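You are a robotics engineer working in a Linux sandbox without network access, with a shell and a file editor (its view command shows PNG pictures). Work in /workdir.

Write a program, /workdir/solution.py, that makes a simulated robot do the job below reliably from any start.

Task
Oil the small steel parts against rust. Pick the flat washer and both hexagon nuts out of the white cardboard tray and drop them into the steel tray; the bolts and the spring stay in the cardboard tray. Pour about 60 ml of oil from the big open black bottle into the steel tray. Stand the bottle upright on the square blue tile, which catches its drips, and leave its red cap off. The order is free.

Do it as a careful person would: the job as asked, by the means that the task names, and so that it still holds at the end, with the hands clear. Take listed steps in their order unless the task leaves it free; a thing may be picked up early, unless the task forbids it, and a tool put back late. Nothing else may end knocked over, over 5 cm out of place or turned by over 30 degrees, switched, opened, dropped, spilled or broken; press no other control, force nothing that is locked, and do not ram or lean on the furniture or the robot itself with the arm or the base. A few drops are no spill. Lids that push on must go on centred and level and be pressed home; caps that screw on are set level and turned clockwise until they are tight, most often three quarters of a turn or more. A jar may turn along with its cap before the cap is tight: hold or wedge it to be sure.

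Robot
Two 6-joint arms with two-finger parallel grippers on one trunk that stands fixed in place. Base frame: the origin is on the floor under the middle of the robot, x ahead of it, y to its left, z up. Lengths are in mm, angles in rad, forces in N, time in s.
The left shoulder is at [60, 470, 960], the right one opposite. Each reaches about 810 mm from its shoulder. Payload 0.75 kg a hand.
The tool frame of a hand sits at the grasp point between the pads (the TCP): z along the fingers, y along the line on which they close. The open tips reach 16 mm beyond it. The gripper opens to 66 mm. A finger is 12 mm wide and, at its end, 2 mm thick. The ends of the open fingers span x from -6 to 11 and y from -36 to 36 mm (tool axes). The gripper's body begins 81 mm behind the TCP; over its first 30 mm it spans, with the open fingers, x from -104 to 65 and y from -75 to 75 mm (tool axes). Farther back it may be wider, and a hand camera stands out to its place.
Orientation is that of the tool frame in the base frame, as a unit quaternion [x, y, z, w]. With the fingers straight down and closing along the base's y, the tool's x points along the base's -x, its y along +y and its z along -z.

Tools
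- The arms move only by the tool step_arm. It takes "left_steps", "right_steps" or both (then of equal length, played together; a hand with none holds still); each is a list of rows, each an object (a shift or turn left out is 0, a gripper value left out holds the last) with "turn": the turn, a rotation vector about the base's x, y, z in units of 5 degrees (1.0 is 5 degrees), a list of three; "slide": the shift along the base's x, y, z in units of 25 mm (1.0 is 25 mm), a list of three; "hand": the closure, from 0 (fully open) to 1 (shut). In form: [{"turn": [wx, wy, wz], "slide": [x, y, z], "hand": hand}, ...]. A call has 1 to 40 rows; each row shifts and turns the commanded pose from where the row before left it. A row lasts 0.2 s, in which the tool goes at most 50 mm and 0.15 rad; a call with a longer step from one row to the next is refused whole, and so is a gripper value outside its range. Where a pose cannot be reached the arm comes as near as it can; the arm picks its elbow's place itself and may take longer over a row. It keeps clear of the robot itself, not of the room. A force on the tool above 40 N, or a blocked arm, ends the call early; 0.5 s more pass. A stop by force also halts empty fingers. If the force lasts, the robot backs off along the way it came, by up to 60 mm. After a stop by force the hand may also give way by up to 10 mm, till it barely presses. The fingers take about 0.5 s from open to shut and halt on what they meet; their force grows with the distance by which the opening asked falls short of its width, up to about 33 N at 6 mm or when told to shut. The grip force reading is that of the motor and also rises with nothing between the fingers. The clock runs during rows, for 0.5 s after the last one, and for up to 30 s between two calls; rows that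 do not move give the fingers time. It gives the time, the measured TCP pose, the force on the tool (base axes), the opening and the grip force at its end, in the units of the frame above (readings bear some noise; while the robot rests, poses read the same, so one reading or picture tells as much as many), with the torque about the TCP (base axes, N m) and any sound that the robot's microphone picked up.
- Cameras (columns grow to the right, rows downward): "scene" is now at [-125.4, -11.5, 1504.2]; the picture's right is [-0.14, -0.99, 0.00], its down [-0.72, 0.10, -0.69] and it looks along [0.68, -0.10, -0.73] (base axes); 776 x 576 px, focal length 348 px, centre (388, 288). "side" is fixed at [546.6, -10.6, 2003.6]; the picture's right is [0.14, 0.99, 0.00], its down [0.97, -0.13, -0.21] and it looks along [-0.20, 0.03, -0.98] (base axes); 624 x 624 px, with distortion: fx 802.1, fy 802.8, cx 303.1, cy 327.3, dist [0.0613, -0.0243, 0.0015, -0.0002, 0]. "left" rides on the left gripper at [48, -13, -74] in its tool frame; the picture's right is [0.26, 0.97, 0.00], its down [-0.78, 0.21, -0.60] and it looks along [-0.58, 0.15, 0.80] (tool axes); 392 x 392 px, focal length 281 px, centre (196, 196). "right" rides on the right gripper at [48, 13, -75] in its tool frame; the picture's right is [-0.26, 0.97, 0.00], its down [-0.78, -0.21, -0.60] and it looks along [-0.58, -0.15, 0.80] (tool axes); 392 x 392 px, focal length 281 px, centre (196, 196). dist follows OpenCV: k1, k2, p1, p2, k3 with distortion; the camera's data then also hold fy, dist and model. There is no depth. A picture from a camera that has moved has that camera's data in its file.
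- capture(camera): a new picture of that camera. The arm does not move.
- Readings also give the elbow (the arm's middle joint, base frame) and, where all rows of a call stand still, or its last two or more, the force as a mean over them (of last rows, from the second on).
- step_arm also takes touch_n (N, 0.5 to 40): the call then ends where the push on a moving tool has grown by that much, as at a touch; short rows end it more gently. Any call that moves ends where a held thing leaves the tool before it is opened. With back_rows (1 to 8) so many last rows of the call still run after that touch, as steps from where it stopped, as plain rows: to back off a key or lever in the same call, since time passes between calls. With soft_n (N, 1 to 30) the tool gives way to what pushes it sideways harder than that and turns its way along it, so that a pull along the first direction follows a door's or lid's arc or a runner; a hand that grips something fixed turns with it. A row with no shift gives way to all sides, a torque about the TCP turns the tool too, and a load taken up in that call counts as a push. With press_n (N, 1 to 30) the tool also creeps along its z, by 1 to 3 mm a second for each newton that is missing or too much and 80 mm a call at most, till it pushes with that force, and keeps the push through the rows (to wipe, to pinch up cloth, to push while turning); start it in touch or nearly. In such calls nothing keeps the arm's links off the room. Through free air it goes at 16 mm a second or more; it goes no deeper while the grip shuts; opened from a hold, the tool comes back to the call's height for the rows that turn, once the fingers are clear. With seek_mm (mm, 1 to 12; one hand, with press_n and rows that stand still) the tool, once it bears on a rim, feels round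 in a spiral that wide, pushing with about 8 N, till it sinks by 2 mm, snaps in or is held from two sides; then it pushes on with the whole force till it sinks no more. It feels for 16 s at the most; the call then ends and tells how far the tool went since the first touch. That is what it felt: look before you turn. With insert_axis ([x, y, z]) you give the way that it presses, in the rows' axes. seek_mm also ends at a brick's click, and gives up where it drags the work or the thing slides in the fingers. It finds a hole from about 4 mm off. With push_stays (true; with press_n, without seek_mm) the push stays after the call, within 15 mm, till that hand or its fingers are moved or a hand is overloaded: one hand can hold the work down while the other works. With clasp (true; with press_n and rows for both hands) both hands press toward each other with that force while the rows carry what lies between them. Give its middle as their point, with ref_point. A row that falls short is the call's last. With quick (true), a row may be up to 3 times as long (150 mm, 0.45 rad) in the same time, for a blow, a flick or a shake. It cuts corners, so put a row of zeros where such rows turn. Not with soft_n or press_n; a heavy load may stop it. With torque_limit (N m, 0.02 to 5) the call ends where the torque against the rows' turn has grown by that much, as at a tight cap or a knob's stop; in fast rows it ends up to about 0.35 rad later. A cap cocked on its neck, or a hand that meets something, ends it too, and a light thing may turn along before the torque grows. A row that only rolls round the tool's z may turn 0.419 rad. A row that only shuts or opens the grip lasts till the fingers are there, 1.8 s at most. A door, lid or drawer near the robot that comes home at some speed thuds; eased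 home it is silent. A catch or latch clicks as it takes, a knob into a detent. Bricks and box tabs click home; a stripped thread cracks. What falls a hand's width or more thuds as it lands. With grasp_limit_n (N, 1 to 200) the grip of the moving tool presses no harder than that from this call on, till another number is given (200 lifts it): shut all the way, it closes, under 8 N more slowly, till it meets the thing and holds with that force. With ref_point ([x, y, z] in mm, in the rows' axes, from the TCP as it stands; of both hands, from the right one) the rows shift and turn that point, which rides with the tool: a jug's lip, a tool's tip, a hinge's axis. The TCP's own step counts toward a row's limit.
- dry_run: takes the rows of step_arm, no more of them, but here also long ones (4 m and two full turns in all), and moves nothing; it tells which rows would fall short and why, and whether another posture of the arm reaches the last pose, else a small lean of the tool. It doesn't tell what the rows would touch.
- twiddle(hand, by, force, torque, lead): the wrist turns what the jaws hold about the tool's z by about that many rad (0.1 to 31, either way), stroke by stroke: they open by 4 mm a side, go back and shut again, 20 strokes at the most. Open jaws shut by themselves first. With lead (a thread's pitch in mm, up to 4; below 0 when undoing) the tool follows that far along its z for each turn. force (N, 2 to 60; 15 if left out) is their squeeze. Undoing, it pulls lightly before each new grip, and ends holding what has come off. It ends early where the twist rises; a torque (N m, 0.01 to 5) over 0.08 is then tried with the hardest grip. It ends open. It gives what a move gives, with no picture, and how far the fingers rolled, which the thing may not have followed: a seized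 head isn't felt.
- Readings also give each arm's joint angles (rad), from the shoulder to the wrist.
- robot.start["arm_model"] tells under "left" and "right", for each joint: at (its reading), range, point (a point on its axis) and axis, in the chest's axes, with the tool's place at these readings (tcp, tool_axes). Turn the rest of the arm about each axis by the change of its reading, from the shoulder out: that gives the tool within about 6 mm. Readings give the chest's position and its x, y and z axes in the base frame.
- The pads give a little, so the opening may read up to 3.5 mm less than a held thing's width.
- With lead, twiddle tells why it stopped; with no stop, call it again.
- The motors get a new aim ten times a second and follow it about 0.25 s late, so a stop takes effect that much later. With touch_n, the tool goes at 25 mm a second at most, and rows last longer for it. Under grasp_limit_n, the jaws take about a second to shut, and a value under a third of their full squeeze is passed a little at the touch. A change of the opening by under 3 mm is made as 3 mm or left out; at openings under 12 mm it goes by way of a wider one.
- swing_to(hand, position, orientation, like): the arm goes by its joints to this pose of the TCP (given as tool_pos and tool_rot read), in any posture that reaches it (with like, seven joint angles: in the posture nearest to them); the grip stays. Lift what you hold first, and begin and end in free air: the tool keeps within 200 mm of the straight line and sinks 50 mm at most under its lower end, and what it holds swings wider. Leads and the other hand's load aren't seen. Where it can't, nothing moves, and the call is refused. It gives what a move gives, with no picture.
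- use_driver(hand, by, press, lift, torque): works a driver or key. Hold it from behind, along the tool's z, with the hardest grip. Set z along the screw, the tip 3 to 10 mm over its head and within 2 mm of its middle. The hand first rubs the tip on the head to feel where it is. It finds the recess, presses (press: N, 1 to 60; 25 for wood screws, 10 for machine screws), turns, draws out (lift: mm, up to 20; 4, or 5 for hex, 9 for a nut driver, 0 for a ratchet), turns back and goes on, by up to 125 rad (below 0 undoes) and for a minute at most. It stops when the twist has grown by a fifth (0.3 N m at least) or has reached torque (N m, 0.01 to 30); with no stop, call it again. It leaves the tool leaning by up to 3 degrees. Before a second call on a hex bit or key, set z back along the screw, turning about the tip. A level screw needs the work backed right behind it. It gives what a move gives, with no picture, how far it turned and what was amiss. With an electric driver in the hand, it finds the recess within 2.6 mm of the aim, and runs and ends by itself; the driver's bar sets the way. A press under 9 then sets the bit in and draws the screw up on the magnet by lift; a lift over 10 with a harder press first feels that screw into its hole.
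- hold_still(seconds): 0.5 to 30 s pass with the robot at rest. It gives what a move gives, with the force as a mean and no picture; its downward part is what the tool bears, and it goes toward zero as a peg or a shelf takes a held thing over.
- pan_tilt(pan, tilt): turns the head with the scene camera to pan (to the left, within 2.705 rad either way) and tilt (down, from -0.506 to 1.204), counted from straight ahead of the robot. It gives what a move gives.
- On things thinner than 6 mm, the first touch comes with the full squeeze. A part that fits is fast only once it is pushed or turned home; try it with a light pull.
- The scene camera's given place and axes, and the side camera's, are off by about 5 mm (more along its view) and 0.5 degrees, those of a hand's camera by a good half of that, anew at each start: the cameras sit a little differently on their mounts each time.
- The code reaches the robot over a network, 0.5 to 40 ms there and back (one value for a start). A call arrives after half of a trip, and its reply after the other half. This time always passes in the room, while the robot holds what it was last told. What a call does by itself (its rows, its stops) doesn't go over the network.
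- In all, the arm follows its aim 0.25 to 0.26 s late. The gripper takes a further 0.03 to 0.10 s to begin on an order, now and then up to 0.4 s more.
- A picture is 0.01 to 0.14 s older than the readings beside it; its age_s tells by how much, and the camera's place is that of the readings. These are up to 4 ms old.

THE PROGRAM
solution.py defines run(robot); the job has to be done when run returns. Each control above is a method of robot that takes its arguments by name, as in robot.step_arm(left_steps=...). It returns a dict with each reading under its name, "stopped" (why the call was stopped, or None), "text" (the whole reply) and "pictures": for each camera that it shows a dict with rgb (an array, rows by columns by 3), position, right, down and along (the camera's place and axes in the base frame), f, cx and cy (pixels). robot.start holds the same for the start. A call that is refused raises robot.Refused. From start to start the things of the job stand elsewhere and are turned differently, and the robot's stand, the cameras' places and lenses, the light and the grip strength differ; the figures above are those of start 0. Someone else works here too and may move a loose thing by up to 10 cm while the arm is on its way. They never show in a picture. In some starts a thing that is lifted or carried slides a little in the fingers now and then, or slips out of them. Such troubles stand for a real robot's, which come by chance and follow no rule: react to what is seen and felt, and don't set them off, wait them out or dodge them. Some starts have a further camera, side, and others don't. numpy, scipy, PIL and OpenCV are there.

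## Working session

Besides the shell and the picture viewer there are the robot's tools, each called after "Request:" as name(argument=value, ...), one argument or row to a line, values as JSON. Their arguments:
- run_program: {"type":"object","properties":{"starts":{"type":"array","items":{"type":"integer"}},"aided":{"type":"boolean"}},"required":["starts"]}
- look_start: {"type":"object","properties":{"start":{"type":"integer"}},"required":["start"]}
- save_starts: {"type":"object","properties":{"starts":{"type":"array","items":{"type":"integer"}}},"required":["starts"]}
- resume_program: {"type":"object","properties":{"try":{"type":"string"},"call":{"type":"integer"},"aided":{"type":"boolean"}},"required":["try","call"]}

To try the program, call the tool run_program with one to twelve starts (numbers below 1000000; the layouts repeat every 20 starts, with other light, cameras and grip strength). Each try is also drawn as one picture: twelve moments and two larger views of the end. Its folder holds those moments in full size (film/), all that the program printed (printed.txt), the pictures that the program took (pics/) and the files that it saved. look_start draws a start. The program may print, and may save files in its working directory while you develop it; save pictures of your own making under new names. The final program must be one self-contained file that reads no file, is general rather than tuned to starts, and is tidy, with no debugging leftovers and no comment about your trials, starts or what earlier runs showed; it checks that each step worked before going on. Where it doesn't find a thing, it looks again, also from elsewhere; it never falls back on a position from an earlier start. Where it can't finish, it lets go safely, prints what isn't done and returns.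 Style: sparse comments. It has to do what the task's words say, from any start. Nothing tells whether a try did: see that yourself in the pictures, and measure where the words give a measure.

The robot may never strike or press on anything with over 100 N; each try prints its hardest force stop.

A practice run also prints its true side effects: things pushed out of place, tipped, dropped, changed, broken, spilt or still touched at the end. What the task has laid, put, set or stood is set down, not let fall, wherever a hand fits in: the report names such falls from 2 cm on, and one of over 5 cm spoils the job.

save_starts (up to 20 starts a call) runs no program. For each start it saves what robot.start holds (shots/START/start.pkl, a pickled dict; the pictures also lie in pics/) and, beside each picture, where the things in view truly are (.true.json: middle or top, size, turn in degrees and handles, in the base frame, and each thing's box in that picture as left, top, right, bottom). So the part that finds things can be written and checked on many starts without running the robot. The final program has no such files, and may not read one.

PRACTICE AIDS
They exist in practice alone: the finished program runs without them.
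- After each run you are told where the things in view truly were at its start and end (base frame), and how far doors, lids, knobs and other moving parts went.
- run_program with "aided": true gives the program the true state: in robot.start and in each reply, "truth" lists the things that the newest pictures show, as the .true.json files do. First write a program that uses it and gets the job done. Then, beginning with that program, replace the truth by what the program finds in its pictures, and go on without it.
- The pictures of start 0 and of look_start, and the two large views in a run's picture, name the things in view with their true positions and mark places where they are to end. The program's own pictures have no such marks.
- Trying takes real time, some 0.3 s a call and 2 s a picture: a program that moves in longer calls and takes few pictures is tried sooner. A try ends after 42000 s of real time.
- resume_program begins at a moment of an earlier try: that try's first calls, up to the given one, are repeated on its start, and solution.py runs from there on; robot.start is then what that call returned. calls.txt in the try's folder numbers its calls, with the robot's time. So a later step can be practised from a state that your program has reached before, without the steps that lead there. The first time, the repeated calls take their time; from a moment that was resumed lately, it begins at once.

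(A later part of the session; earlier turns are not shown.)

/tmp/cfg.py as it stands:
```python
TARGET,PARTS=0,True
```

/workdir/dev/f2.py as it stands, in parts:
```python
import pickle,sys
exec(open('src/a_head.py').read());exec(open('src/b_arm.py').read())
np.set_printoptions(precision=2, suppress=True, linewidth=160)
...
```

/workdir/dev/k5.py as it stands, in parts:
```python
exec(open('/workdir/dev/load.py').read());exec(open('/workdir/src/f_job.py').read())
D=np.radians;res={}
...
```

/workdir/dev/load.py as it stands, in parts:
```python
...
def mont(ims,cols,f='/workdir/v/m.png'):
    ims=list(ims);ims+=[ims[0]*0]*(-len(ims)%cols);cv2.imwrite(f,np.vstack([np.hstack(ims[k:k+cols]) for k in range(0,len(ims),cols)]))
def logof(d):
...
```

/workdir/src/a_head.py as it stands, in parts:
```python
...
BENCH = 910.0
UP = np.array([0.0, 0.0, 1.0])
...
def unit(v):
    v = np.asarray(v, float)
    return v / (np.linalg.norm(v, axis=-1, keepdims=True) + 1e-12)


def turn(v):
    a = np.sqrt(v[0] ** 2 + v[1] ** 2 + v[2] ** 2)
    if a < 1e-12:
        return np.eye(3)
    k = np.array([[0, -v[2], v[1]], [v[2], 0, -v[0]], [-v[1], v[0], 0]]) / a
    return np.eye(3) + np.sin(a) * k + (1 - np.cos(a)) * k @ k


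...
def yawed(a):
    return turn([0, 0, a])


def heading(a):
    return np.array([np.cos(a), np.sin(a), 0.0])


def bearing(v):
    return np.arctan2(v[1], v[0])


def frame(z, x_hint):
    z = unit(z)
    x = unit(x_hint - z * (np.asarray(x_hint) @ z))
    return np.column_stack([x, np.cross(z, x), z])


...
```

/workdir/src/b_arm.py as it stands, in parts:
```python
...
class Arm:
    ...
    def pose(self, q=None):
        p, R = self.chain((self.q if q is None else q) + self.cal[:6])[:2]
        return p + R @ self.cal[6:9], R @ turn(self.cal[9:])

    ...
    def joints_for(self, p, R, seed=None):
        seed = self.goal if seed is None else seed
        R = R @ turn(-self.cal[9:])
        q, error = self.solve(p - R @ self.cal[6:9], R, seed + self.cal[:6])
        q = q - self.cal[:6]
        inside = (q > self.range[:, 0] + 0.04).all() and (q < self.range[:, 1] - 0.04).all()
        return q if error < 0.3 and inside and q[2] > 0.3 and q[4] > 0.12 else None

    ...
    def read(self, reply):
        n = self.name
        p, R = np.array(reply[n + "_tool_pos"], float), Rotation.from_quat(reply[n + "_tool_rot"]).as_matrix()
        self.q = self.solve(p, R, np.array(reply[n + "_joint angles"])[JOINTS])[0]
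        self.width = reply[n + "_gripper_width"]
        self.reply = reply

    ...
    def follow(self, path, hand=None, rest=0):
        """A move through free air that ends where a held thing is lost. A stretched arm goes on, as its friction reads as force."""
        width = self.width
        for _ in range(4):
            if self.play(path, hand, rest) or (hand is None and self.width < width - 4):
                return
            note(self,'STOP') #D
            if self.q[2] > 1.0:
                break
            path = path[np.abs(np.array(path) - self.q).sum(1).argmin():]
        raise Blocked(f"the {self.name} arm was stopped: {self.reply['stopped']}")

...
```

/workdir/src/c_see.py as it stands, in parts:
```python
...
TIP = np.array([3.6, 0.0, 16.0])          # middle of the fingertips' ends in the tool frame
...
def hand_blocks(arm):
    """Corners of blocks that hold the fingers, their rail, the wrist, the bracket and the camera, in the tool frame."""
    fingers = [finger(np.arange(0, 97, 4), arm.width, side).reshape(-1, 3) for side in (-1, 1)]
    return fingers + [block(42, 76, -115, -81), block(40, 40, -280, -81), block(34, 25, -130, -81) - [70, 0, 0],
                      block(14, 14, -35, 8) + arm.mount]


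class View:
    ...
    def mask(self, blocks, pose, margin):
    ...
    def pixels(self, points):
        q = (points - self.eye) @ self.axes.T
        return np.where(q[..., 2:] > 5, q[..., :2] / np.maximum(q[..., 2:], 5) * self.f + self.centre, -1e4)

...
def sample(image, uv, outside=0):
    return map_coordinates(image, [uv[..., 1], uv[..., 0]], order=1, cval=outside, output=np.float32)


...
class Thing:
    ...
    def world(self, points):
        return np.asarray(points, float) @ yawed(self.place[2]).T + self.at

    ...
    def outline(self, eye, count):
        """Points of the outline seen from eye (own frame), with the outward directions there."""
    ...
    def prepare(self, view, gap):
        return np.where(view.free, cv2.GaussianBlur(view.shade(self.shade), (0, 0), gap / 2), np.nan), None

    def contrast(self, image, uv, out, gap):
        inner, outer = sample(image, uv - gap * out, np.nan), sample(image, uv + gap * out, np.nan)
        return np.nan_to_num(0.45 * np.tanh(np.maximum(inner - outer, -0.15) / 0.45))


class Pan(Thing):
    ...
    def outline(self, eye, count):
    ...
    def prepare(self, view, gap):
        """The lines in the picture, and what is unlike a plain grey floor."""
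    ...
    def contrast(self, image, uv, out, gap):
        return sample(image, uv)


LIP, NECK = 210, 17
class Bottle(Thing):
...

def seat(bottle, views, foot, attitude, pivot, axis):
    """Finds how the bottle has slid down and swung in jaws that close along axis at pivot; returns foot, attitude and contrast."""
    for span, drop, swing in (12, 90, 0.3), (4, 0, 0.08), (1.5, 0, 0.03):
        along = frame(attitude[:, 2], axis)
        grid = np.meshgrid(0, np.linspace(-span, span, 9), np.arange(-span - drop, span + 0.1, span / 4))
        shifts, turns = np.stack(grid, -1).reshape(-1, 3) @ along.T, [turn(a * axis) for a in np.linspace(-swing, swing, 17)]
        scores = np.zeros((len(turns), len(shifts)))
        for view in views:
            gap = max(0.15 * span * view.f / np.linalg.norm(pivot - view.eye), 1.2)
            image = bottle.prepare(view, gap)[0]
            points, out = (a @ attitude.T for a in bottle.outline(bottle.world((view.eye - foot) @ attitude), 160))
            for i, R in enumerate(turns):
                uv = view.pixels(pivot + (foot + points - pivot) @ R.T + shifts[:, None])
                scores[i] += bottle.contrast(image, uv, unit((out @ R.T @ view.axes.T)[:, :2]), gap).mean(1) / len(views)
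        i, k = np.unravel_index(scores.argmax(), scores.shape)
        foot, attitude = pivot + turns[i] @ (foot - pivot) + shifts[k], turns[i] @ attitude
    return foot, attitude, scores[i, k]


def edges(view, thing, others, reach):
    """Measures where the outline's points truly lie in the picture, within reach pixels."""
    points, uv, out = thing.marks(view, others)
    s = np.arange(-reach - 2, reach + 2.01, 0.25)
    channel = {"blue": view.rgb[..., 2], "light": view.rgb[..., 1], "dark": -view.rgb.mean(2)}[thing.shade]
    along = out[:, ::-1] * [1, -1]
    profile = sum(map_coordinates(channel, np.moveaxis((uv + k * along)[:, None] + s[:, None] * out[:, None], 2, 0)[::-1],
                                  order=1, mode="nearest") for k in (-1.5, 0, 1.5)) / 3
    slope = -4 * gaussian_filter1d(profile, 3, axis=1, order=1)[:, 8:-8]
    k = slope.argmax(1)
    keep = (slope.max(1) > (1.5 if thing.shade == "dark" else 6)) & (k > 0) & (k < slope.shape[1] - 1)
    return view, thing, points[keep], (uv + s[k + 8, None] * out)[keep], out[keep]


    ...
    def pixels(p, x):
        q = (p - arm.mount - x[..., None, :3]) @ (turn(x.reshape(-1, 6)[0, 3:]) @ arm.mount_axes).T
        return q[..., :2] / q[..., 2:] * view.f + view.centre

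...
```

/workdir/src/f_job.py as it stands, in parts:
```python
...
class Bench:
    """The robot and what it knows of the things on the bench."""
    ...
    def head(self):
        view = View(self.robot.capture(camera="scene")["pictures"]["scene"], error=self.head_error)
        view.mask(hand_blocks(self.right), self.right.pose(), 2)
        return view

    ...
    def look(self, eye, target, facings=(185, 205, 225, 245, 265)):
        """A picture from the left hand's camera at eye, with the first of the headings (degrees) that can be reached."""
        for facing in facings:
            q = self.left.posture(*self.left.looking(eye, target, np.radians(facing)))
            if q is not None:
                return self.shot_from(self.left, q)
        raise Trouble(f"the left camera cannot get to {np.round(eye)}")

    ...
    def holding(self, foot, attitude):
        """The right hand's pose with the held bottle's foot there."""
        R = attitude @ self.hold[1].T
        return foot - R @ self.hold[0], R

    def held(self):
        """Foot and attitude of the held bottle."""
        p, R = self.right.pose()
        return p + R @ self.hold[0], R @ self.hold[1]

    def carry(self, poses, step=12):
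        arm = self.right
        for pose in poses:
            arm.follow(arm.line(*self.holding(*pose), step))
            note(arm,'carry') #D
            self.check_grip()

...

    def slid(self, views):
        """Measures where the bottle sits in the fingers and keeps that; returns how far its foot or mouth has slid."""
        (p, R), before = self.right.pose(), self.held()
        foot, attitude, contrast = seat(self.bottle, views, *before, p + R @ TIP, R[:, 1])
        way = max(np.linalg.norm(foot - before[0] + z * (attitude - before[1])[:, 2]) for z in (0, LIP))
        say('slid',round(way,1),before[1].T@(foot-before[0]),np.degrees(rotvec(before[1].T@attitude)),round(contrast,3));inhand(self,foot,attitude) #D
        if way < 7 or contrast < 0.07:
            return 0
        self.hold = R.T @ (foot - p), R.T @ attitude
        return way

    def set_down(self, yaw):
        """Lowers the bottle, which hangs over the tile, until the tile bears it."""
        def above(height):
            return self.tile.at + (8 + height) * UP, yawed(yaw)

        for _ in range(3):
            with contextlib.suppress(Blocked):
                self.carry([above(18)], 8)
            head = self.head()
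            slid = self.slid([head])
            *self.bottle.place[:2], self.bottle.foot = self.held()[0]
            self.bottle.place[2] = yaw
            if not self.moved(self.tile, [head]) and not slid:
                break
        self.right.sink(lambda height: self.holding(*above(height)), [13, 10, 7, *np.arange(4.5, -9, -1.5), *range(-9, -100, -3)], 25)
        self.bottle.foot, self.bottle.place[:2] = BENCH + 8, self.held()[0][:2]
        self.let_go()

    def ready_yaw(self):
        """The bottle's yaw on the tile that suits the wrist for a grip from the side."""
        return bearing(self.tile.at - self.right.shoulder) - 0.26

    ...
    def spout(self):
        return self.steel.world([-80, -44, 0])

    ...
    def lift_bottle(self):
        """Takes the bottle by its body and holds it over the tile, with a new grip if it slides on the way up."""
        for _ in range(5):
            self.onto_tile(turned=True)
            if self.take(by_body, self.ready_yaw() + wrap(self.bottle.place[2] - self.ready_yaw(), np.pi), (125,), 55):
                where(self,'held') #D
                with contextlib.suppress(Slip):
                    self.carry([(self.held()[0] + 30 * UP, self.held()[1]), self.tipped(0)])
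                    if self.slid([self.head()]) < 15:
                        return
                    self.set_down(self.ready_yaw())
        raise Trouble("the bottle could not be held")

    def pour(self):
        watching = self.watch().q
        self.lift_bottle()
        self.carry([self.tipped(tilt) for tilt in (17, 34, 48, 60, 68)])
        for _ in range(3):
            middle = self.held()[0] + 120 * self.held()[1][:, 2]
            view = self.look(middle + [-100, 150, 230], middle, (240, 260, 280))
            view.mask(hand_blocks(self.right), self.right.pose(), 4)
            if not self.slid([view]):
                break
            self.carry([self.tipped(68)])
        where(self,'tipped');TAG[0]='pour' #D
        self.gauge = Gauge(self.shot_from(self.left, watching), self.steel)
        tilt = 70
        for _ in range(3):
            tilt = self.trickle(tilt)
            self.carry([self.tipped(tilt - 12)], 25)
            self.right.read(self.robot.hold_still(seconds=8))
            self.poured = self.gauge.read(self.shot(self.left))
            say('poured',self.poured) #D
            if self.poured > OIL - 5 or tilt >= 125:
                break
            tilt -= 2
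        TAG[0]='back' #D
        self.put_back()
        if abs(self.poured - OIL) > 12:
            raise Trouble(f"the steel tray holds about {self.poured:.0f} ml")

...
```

View /workdir/v/m.png

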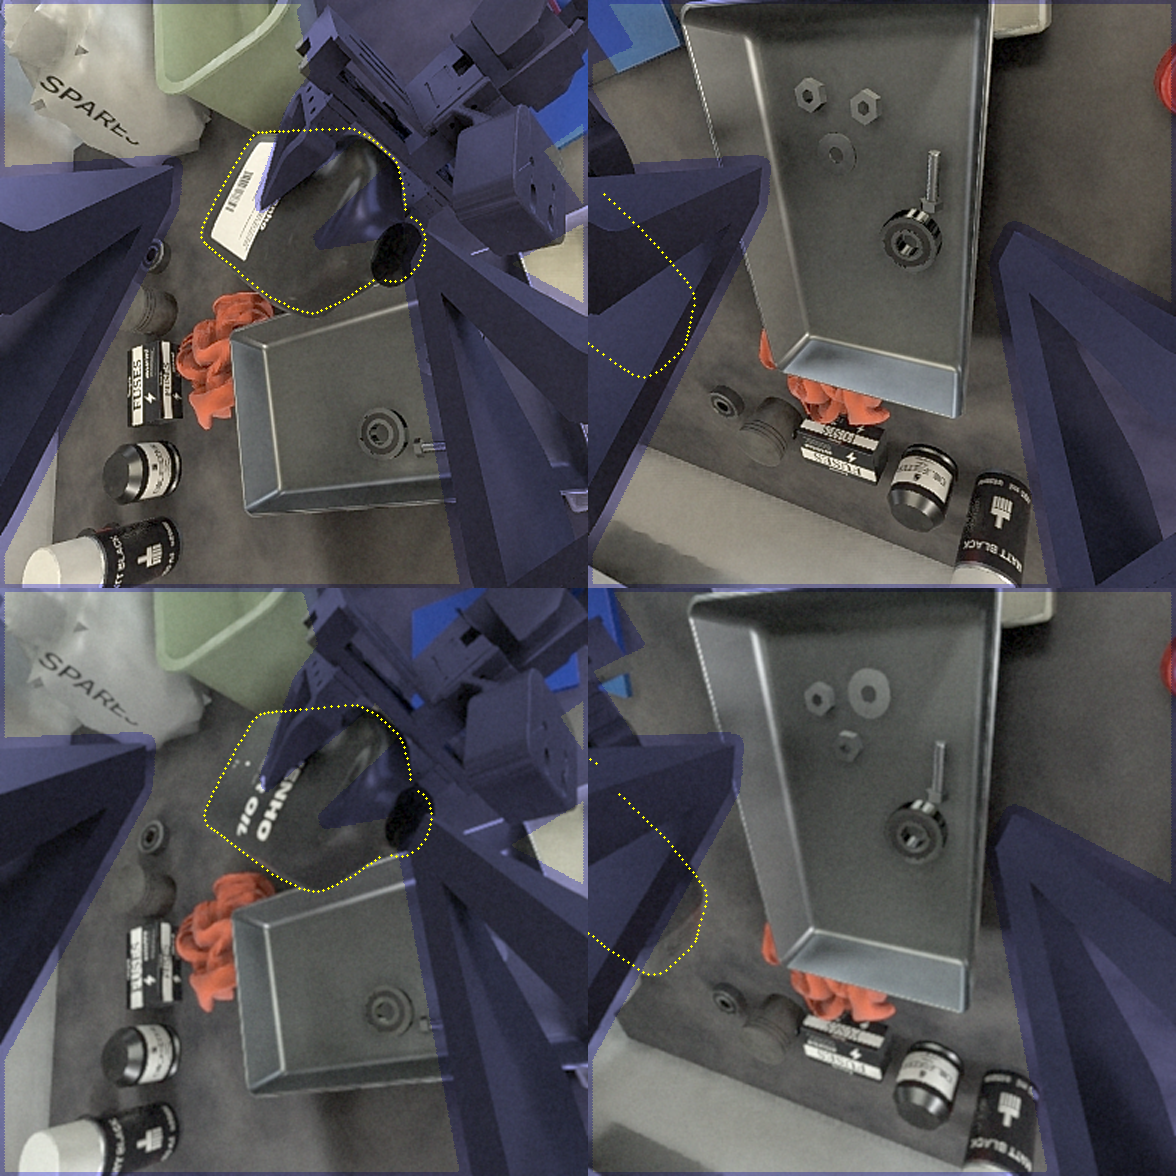

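```bash
cd /workdir && python3 - <<'E'
import re
s=open('src/c_see.py').read()
old="""            points, out = (a @ attitude.T for a in bottle.outline(bottle.world((view.eye - foot) @ attitude), 160))
"""
new="""            points, out = bottle.outline(bottle.world((view.eye - foot) @ attitude), 160)
            points, out = np.vstack([points, mouth]) @ attitude.T, np.vstack([out, mouth * [1, 1, 0]]) @ attitude.T
"""
assert old in s
s=s.replace(old,new)
old="""    for span, drop, swing in (12, 90, 0.3), (4, 0, 0.08), (1.5, 0, 0.03):
"""
new="""    mouth = np.array([(NECK - 1.5) * heading(a) + LIP * UP for a in np.linspace(0, 2 * np.pi, 48, endpoint=False)])
"""+old
s=s.replace(old,new)
open('src/c_see.py','w').write(s)
E
cat > dev/x2.py <<'E'
exec(open('/workdir/dev/load.py').read())
ims=[]
for d in sys.argv[1:]:
    A,T,V,L=logof(d)
    ks=[i for i,v in enumerate(V) if L['views'][i]['hold'] is not None and v.tag!='pour' and v.cam!='right']
    for i in ks:
        v=V[i];r=L['views'][i];a=A['right'];a.width=r['rw'];p,R=a.pose(v.qs[1]);hold=r['hold']
        if v.cam=='left': v.mask(hand_blocks(a),(p,R),4)
        foot,att=p+R@hold[0],R@hold[1];b=T[3]
        for up in 0,25,60:
            f,a2,sc=seat(b,[v],foot+up*att[:,2],att,p+R@TIP,R[:,1])
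            print(d,v.tag,v.cam,round(r['rw']),up,'mouth',att.T@(f+a2@[0,0,LIP]-foot)-[0,0,LIP],'foot',att.T@(f-foot),round(sc,3))
E
python3 dev/x2.py 019_start0 019_start16
```

```text
019_start0 bottle scene 33 0 mouth [ 6.3   1.23 -6.1 ] foot [ 0.89  0.17 -6.03] 0.108
019_start0 bottle scene 33 25 mouth [ 6.22  1.21 -6.1 ] foot [ 1.59  0.31 -6.05] 0.107
019_start0 bottle scene 33 60 mouth [ 6.3   1.23 -6.1 ] foot [ 0.89  0.17 -6.03] 0.108
019_start0 bottle scene 33 0 mouth [0.   0.   0.62] foot [-0.    0.    0.62] 0.118
019_start0 bottle scene 33 25 mouth [ 0.   -0.    0.62] foot [ 0.   -0.    0.62] 0.118
019_start0 bottle scene 33 60 mouth [0.   0.   0.62] foot [-0.    0.    0.62] 0.118
019_start0 bottle scene 55 0 mouth [ 2.75 -0.    0.05] foot [0.65 0.   0.06] 0.12
019_start0 bottle scene 55 25 mouth [ 2.73 -0.    0.05] foot [ 0.63 -0.    0.06] 0.12
019_start0 bottle scene 55 60 mouth [ 2.75 -0.    0.05] foot [ 0.65 -0.    0.06] 0.12
019_start0 bottle left 55 0 mouth [ 4.78 -0.    1.85] foot [-1.52  0.    1.94] 0.09
019_start0 bottle left 55 25 mouth [3.39 0.   0.61] foot [1.03 0.   0.62] 0.09
019_start0 bottle left 55 60 mouth [ 4.78 -0.    1.85] foot [-1.52 -0.    1.94] 0.09
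019_start16 bottle scene 31 0 mouth [-6.91 -3.36 -0.08] foot [-5.73 -2.79 -0.07] 0.14
019_start16 bottle scene 31 25 mouth [-6.92 -3.37 -0.08] foot [-5.74 -2.79 -0.07] 0.14
019_start16 bottle scene 31 60 mouth [-6.91 -3.36 -0.08] foot [-5.73 -2.79 -0.07] 0.14
019_start16 bottle scene 31 0 mouth [-0.81 -0.4  -1.01] foot [-0.34 -0.17 -1.01] 0.144
019_start16 bottle scene 31 25 mouth [-0.8  -0.39 -1.01] foot [-0.32 -0.16 -1.01] 0.144
019_start16 bottle scene 31 60 mouth [-0.81 -0.4  -1.01] foot [-0.34 -0.17 -1.01] 0.144
019_start16 bottle scene 56 0 mouth [-1.32 -0.   -1.04] foot [-0.01 -0.   -1.04] 0.147
019_start16 bottle scene 56 25 mouth [-1.3  -0.   -1.04] foot [ 0.01 -0.   -1.04] 0.146
019_start16 bottle scene 56 60 mouth [-1.32 -0.   -1.04] foot [-0.01 -0.   -1.04] 0.147
019_start16 bottle left 56 0 mouth [ 38.82  -0.   -40.98] foot [-17.2   -0.   -33.37] 0.069
019_start16 bottle left 56 25 mouth [ 38.87  -0.   -41.33] foot [-17.65  -0.   -33.58] 0.069
019_start16 bottle left 56 60 mouth [ 38.82   0.   -40.97] foot [-16.95   0.   -33.43] 0.069
019_start16 back scene 56 0 mouth [-2.77  0.    0.34] foot [4.32 0.   0.46] 0.136
019_start16 back scene 56 25 mouth [-2.67  0.    0.36] foot [4.42 0.   0.48] 0.136
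019_start16 back scene 56 60 mouth [-3.27  0.    0.22] foot [ 4.34 -0.    0.36] 0.135
019_start16 back scene 56 0 mouth [-2.8   0.   -1.35] foot [ 6.65  0.   -1.14] 0.13
019_start16 back scene 56 25 mouth [-2.8   0.   -1.46] foot [ 6.38  0.   -1.26] 0.13
019_start16 back scene 56 60 mouth [-1.68  0.   -1.83] foot [ 5.93  0.   -1.69] 0.13
```

```bash
cd /workdir && cat > dev/x3.py <<'E'
exec(open('/workdir/dev/load.py').read())
ims=[]
for d in sys.argv[1:]:
    A,T,V,L=logof(d)
    ks=[i for i,v in enumerate(V) if L['views'][i]['hold'] is not None and v.tag=='bottle' and v.cam!='right'][-2:]
    for i in ks:
        v=V[i];r=L['views'][i];a=A['right'];a.width=r['rw'];p,R=a.pose(v.qs[1]);hold=r['hold']
        if v.cam=='left': v.mask(hand_blocks(a),(p,R),4)
        foot,att=p+R@hold[0],R@hold[1];b=T[3]
        c=np.int32(v.pixels(foot+att@[0,0,LIP]));h=40 if v.cam=='left' else 20;s=400//(2*h)
        sub=v.rgb[c[1]-h:c[1]+h,c[0]-h:c[0]+h]
        print(sub[h-2:h+2,h-2:h+2].mean((0,1)),np.median(v.rgb.mean(2)))
        m=cv2.resize(np.uint8(255*(sub[...,::-1]/255)**.5),None,fx=s,fy=s,interpolation=cv2.INTER_CUBIC)
        e=cv2.Canny(cv2.resize(v.free[c[1]-h:c[1]+h,c[0]-h:c[0]+h]*255,None,fx=s,fy=s,interpolation=0),50,100);m[e>0]=(255,0,255)
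        for rad in (15.5,):
          pts=np.array([rad*heading(t)+LIP*UP for t in np.linspace(0,6.28,24)])@att.T+foot
          for u in v.pixels(pts): cv2.circle(m,tuple(np.int32((u-c+h+.5)*s)),1,(0,255,255),-1)
        ims.append(m)
mont(ims,2)
E
python3 dev/x3.py 019_start0 019_start16
```

```text
[6.06 5.69 5.12] 65.0
[4.12 3.81 3.62] 51.333332
[6.44 7.75 8.38] 64.666664
[2.94 3.12 2.62] 50.333332
```

View /workdir/v/m.png

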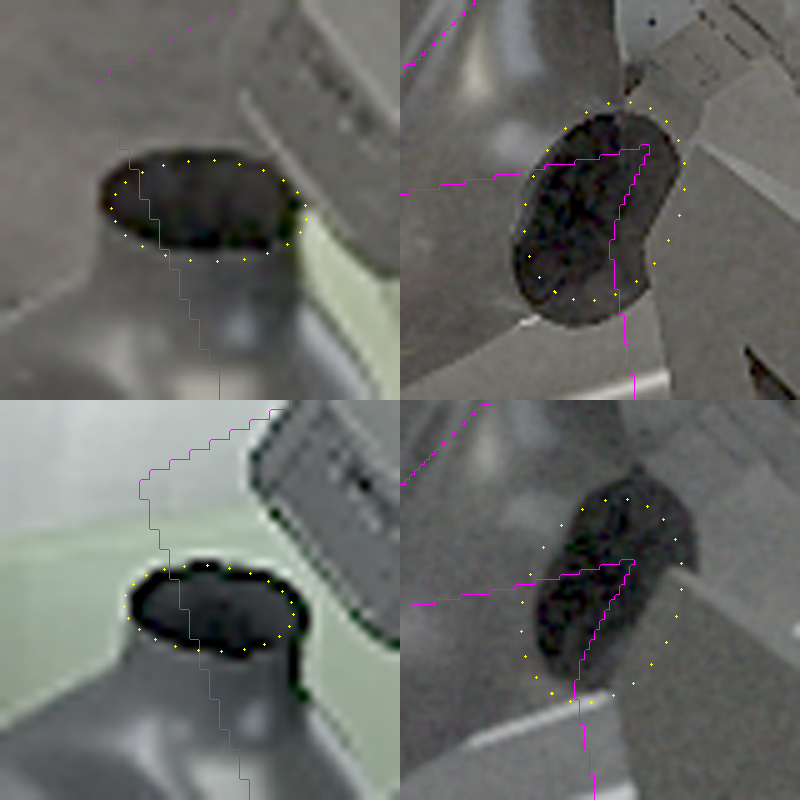

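```bash
cd /workdir && python3 - <<'E'
s=open('src/c_see.py').read()
a=s.index('def seat(');b=s.index('def edges(')
new='''def seat(bottle, view, foot, attitude, pivot, axis):
    """Finds how the bottle has slid down and swung in jaws that close along axis at pivot; returns foot, attitude and contrast."""
    grey = cv2.GaussianBlur(view.rgb.mean(2), (0, 0), 0.8)
    black = 0.15 * np.clip(1.5 - 2.5 * grey / np.median(grey), 0, 1)
    mouth = np.array([r * heading(a) + LIP * UP for r in (5, 13) for a in np.linspace(0, 2 * np.pi, r, endpoint=False)])
    for span, drop, swing in (12, 90, 0.3), (4, 0, 0.08), (1.5, 0, 0.03):
        grid = np.meshgrid(0, np.linspace(-span, span, 9), np.arange(-span - drop, span + 0.1, span / 4))
        shifts = np.stack(grid, -1).reshape(-1, 3) @ frame(attitude[:, 2], axis).T
        turns = [turn(a * axis) for a in np.linspace(-swing, swing, 17)]
        gap = max(0.15 * span * view.f / np.linalg.norm(pivot - view.eye), 1.2)
        image = bottle.prepare(view, gap)[0]
        points, out = bottle.outline(bottle.world((view.eye - foot) @ attitude), 160)
        scores = []
        for R in turns:
            outline, hole = (view.pixels(pivot + (foot + p @ attitude.T - pivot) @ R.T + shifts[:, None]) for p in (points, mouth))
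            across = unit((out @ (view.axes @ R @ attitude).T)[:, :2])
            scores.append(bottle.contrast(image, outline, across, gap).mean(1) + sample(black, hole).mean(1))
        i, k = np.unravel_index(np.argmax(scores), np.shape(scores))
        foot, attitude = pivot + turns[i] @ (foot - pivot) + shifts[k], turns[i] @ attitude
    return foot, attitude, scores[i][k]


'''
open('src/c_see.py','w').write(s[:a]+new+s[b:])
E
sed -i 's/seat(b,\[v\]/seat(b,v/' dev/x2.py dev/w5.py; python3 dev/x2.py 019_start0 019_start16 | grep -v " 25 mouth"; python3 dev/w5.py 2>&1 | cut -c1-170
```

```text
019_start0 bottle scene 33 0 mouth [ 3.98  0.77 -6.96] foot [ 1.92  0.37 -6.95] 0.218
019_start0 bottle scene 33 60 mouth [ 3.98  0.77 -6.96] foot [ 1.92  0.37 -6.95] 0.218
019_start0 bottle scene 33 0 mouth [-2.16 -0.42  0.58] foot [1.45 0.28 0.61] 0.234
019_start0 bottle scene 33 60 mouth [-2.16 -0.42  0.58] foot [1.45 0.28 0.61] 0.234
019_start0 bottle scene 55 0 mouth [ 1.62 -0.   -0.  ] foot [1.62 0.   0.  ] 0.282
019_start0 bottle scene 55 60 mouth [ 1.62 -0.   -0.  ] foot [ 1.62 -0.    0.  ] 0.282
019_start0 bottle left 55 0 mouth [3.56 0.   0.82] foot [0.67 0.   0.84] 0.212
019_start0 bottle left 55 60 mouth [3.56 0.   0.82] foot [ 0.67 -0.    0.84] 0.212
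019_start16 bottle scene 31 0 mouth [-6.91 -3.37  0.67] foot [-5.73 -2.79  0.68] 0.262
019_start16 bottle scene 31 60 mouth [-6.91 -3.37  0.67] foot [-5.73 -2.79  0.68] 0.262
019_start16 bottle scene 31 0 mouth [-0.81 -0.4  -1.01] foot [-0.34 -0.17 -1.01] 0.264
019_start16 bottle scene 31 60 mouth [-0.81 -0.4  -1.01] foot [-0.34 -0.17 -1.01] 0.264
019_start16 bottle scene 56 0 mouth [-3.04  0.   -0.18] foot [ 0.11  0.   -0.16] 0.309
019_start16 bottle scene 56 60 mouth [-3.18  0.   -0.15] foot [ 0.24  0.   -0.12] 0.309
019_start16 bottle left 56 0 mouth [-4.22 -0.    0.13] foot [-0.02 -0.    0.18] 0.182
019_start16 bottle left 56 60 mouth [-4.22 -0.    0.13] foot [-0.02 -0.    0.18] 0.182
019_start16 back scene 56 0 mouth [-5.48  0.    0.83] foot [5.28 0.   1.1 ] 0.299
019_start16 back scene 56 60 mouth [-5.36  0.    0.77] foot [5.4  0.   1.05] 0.299
019_start16 back scene 56 0 mouth [-4.63  0.    0.79] foot [6.65 0.   1.1 ] 0.296
019_start16 back scene 56 60 mouth [-4.38 -0.    0.85] foot [ 6.37 -0.    1.13] 0.296
017_start0 held slide [ 1.42  0.   -0.98] swing 0.2 score 0.285 true [-0.97 -0.12  0.5 ] 0.2
017_start0 tipped slide [21.93  0.   17.8 ] swing 20.1 score 0.16 true [-1.17  0.39  1.18] 0.2
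017_start14 held slide [ 1.51 -0.   -2.16] swing -0.6 score 0.248 true [-1.65  0.37  0.49] 0.2
017_start14 tipped slide [-16.42   0.   -25.61] swing -17.2 score 0.091 true [-1.71 -0.05 -0.55] 0.2
017_start14 back slide [ 1.17 -0.   -1.7 ] swing -0.8 score 0.268 true None 0.2
017_start3 held slide [-0.19  0.   -0.52] swing 0.7 score 0.28 true [-2.05 -0.9   0.5 ] 0.2
017_start3 tipped slide [  3.33   0.   -96.82] swing 2.5 score 0.072 true [-1.83 -0.31 -0.21] 0.2
017_start3 back slide [-1.03  0.    0.99] swing -0.1 score 0.279 true None 0.2
017_start7 held slide [ 3.79 -0.   -6.11] swing 0.2 score 0.228 true [-0.63  0.62  0.5 ] 0.2
017_start7 tipped slide [24.68  0.   16.63] swing 23.5 score 0.13 true [0.   2.28 2.95] 0.2
017_start7 back slide [ 3.08 -0.   -4.59] swing 0.4 score 0.232 true None 0.2
018_start1 held slide [-0.   -0.    0.62] swing -0.0 score 0.289 true [-0.65 -0.19  0.5 ] 0.2
018_start1 tipped slide [   7.     -0.   -110.37] swing -15.5 score 0.1 true [-1.31 -0.24  0.07] 0.2
018_start1 back slide [1.52 0.   2.31] swing -0.4 score 0.229 true None 0.2
018_start11 held slide [-1.29  0.    0.05] swing 0.4 score 0.26 true [-2.97 -2.24  0.5 ] 0.2
018_start11 tipped slide [   8.04   -0.   -110.11] swing -17.8 score 0.097 true [-1.85 -2.48 -4.25] 0.2
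018_start11 back slide [-1.3  -0.   -0.41] swing -0.2 score 0.256 true None 0.2
018_start12 held slide [ 2.96 -0.   -2.64] swing -0.2 score 0.291 true [-2.44  0.56  0.5 ] 0.2
018_start12 tipped slide [  5.88   0.   -41.7 ] swing 0.6 score 0.106 true [ -4.18   0.27 -28.84] 0.2
018_start12 back slide [ -4.53   0.   -32.44] swing 13.5 score 0.254 true None 0.2
018_start4 held slide [ 1.73  0.   -3.69] swing 0.6 score 0.283 true [-2.48  0.32  0.5 ] 0.2
018_start4 tipped slide [  -0.45    0.   -108.77] swing -13.4 score 0.095 true [-1.11  0.53  0.17] 0.2
018_start4 back slide [  0.23  -0.   -10.93] swing -0.4 score 0.298 true None 0.2
018_start9 held slide [ 1.26 -0.    1.95] swing -0.4 score 0.297 true [ 0.33 -1.4   0.5 ] 0.2
018_start9 tipped slide [  1.24  -0.   -69.93] swing 1.4 score 0.192 true [ -0.48   0.35 -68.38] 0.2
```

```bash
cd /workdir && python3 - <<'E'
s=open('src/f_job.py').read()
s=s.replace("def slid(self, views):","def slid(self, view):").replace("seat(self.bottle, views,","seat(self.bottle, view,").replace("contrast < 0.07","contrast < 0.15")
s=s.replace("self.slid([head])","self.slid(head)").replace("self.slid([self.head()])","self.slid(self.head())").replace("self.slid([view])","self.slid(view)")
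old="""            middle = self.held()[0] + 120 * self.held()[1][:, 2]
            view = self.look(middle + [-100, 150, 230], middle, (240, 260, 280))
"""
new="""            foot, attitude = self.held()
            view = self.look(foot + 120 * attitude[:, 2] + [-100, 150, 230], foot + 170 * attitude[:, 2], (240, 260, 280))
"""
assert old in s
s=s.replace(old,new)
open('src/f_job.py','w').write(s)
E
cat > dev/x4.py <<'E'
exec(open('/workdir/dev/load.py').read());exec(open('/workdir/src/f_job.py').read())
for d in ('019_start0','019_start16','018_start1'):
    A,T,V,L=logof(d);r=A['right'];vp=[i for i,v in enumerate(V) if v.tag=='pour'][0]
    b=Bench.__new__(Bench);b.right=r;b.left=A['left'];b.things=b.tile,b.card,b.steel,b.bottle=T
    b.hold=L['views'][vp].get('hold') or hold;hold=b.hold
    import inspect
    src=inspect.getsource
    for off in (0,-0.17,-0.3,-0.45):
        def tipped(self,tilt):
            share = np.clip(tilt / 68, 0, 1)
            yaw = share * (bearing(self.spout() - self.right.shoulder) +off) + (1 - share) * self.ready_yaw()
            attitude = turn(-np.radians(tilt) * heading(yaw)) @ yawed(yaw)
            hand = (np.array(list(itertools.product((-104, 65), (-75, 75), (-81, -111)))) - self.hold[0]) @ self.hold[1]
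            lowest = (np.vstack([hand, *self.bottle.parts]) @ attitude[2]).min()
            lip = share * self.spout() + (1 - share) * (self.tile.at + attitude @ [0, NECK, 0])
            return np.r_[(lip - attitude @ [0, NECK, LIP])[:2], BENCH + 104 - lowest], attitude
        q=V[vp].qs[1]
        for t in (68,80,90,100,110,120):
            foot,att=tipped(b,t);q1=r.joints_for(*b.holding(foot,att),q)
            if q1 is None: print(d,off,t,None);continue
            q=q1;print(d,off,t,q,'lip z',(foot+att@[0,NECK,LIP])[2].round()-954)
E
python3 dev/x4.py | head -48
```

```text
019_start0 0 68 [ 0.99  0.6   1.11 -1.38  0.59  0.25] lip z 153.0
019_start0 0 80 [ 1.    0.62  1.16 -1.66  0.63  0.34] lip z 135.0
019_start0 0 90 [ 1.    0.64  1.19 -1.88  0.69  0.4 ] lip z 118.0
019_start0 0 100 [ 1.01  0.63  1.18 -2.01  0.73  0.35] lip z 126.0
019_start0 0 110 [ 1.01  0.63  1.18 -2.14  0.76  0.3 ] lip z 132.0
019_start0 0 120 [ 1.01  0.63  1.18 -2.28  0.79  0.26] lip z 135.0
019_start0 -0.17 68 [ 1.04  0.63  1.07 -1.38  0.81  0.28] lip z 153.0
019_start0 -0.17 80 [ 1.05  0.65  1.11 -1.59  0.85  0.29] lip z 135.0
019_start0 -0.17 90 [ 1.05  0.67  1.14 -1.76  0.89  0.3 ] lip z 118.0
019_start0 -0.17 100 [ 1.06  0.66  1.13 -1.87  0.92  0.22] lip z 126.0
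019_start0 -0.17 110 [ 1.06  0.67  1.12 -1.99  0.94  0.14] lip z 132.0
019_start0 -0.17 120 [ 1.06  0.67  1.12 -2.12  0.95  0.07] lip z 135.0
019_start0 -0.3 68 [ 1.07  0.66  1.   -1.37  0.98  0.29] lip z 153.0
019_start0 -0.3 80 [ 1.08  0.68  1.04 -1.54  1.01  0.26] lip z 135.0
019_start0 -0.3 90 [ 1.09  0.7   1.07 -1.69  1.05  0.24] lip z 118.0
019_start0 -0.3 100 [ 1.09  0.71  1.05 -1.79  1.07  0.13] lip z 126.0
019_start0 -0.3 110 [ 1.1   0.71  1.04 -1.91  1.08  0.04] lip z 132.0
019_start0 -0.3 120 [ 1.1   0.71  1.04 -2.02  1.08 -0.05] lip z 135.0
019_start0 -0.45 68 [ 1.11  0.73  0.89 -1.35  1.17  0.28] lip z 153.0
019_start0 -0.45 80 [ 1.12  0.75  0.92 -1.5   1.2   0.21] lip z 135.0
019_start0 -0.45 90 [ 1.12  0.77  0.95 -1.63  1.23  0.16] lip z 118.0
019_start0 -0.45 100 [ 1.13  0.78  0.93 -1.73  1.24  0.04] lip z 126.0
019_start0 -0.45 110 [ 1.13  0.78  0.91 -1.83  1.24 -0.08] lip z 132.0
019_start0 -0.45 120 [ 1.13  0.78  0.91 -1.94  1.22 -0.19] lip z 135.0
019_start16 0 68 [ 1.    0.38  1.48 -1.59  0.63  0.58] lip z 152.0
019_start16 0 80 [ 1.01  0.41  1.52 -1.83  0.71  0.64] lip z 135.0
019_start16 0 90 [ 1.02  0.43  1.55 -2.02  0.79  0.67] lip z 118.0
019_start16 0 100 [ 1.03  0.43  1.54 -2.13  0.85  0.6 ] lip z 126.0
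019_start16 0 110 [ 1.03  0.42  1.54 -2.24  0.9   0.53] lip z 132.0
019_start16 0 120 [ 1.03  0.43  1.54 -2.36  0.95  0.47] lip z 136.0
019_start16 -0.17 68 [ 1.06  0.4   1.45 -1.51  0.85  0.57] lip z 152.0
019_start16 -0.17 80 [ 1.07  0.43  1.48 -1.7   0.92  0.57] lip z 135.0
019_start16 -0.17 90 [ 1.08  0.46  1.51 -1.85  0.99  0.56] lip z 118.0
019_start16 -0.17 100 [ 1.08  0.45  1.5  -1.96  1.03  0.46] lip z 126.0
019_start16 -0.17 110 [ 1.09  0.45  1.49 -2.07  1.07  0.38] lip z 132.0
019_start16 -0.17 120 [ 1.09  0.46  1.49 -2.18  1.1   0.29] lip z 136.0
019_start16 -0.3 68 [ 1.1   0.43  1.4  -1.47  1.02  0.56] lip z 152.0
019_start16 -0.3 80 [ 1.11  0.46  1.43 -1.63  1.08  0.53] lip z 135.0
019_start16 -0.3 90 [ 1.12  0.49  1.45 -1.76  1.14  0.49] lip z 118.0
019_start16 -0.3 100 [ 1.12  0.49  1.44 -1.86  1.17  0.38] lip z 126.0
019_start16 -0.3 110 [ 1.13  0.49  1.43 -1.96  1.2   0.28] lip z 132.0
019_start16 -0.3 120 [ 1.13  0.49  1.43 -2.07  1.22  0.18] lip z 136.0
019_start16 -0.45 68 [ 1.15  0.48  1.32 -1.42  1.2   0.56] lip z 152.0
019_start16 -0.45 80 [ 1.15  0.51  1.35 -1.55  1.26  0.49] lip z 135.0
019_start16 -0.45 90 [ 1.16  0.54  1.37 -1.67  1.31  0.43] lip z 118.0
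019_start16 -0.45 100 [ 1.16  0.54  1.35 -1.77  1.34  0.3 ] lip z 126.0
019_start16 -0.45 110 [ 1.17  0.54  1.34 -1.87  1.36  0.18] lip z 132.0
019_start16 -0.45 120 [ 1.17  0.55  1.34 -1.98  1.36  0.06] lip z 136.0
```

```bash
cd /workdir && python3 - <<'E'
s=open('src/b_arm.py').read()
s=s.replace("if self.q[2] > 1.0:","if self.q[2] > 1.4:")
open('src/b_arm.py','w').write(s)
s=open('src/f_job.py').read()
s=s.replace("self.carry([self.tipped(tilt - 12)], 25)","self.carry([self.tipped(tilt - 10)], 8)")
open('src/f_job.py','w').write(s)
E
echo "TARGET,PARTS=60,True" > /tmp/cfg.py; dev/mk.sh dev/e11.py /tmp/cfg.py; timeout 500 python3 dev/fake2.py 0 | tail -3
```

```text
TROUBLE the steel tray holds about 0 ml
0 354 calls 421 min elbow 1.02 min q6 0.28 [(0.76, 'l', 'shot_from', 'look', 'pic'), (0.77, 'l', 'shot_from', 'look', 'watch'), (0.77, 'l', 'shot_from', 'pour', 'run'), (0.78, 'l', 'shot_from', 'look', 'pour'), (0.81, 'l', 'shot_from', 'look', 'pic'), (0.87, 'l', 'shot_from', 'look', 'parts_in_steel'), (0.89, 'l', 'drop', 'move_parts', 'run'), (0.89, 'l', 'shot_from', 'look', 'hover'), (0.9, 'l', 'pinch', 'move_parts', 'run')]
TROUBLE the steel tray holds about 0 ml
```

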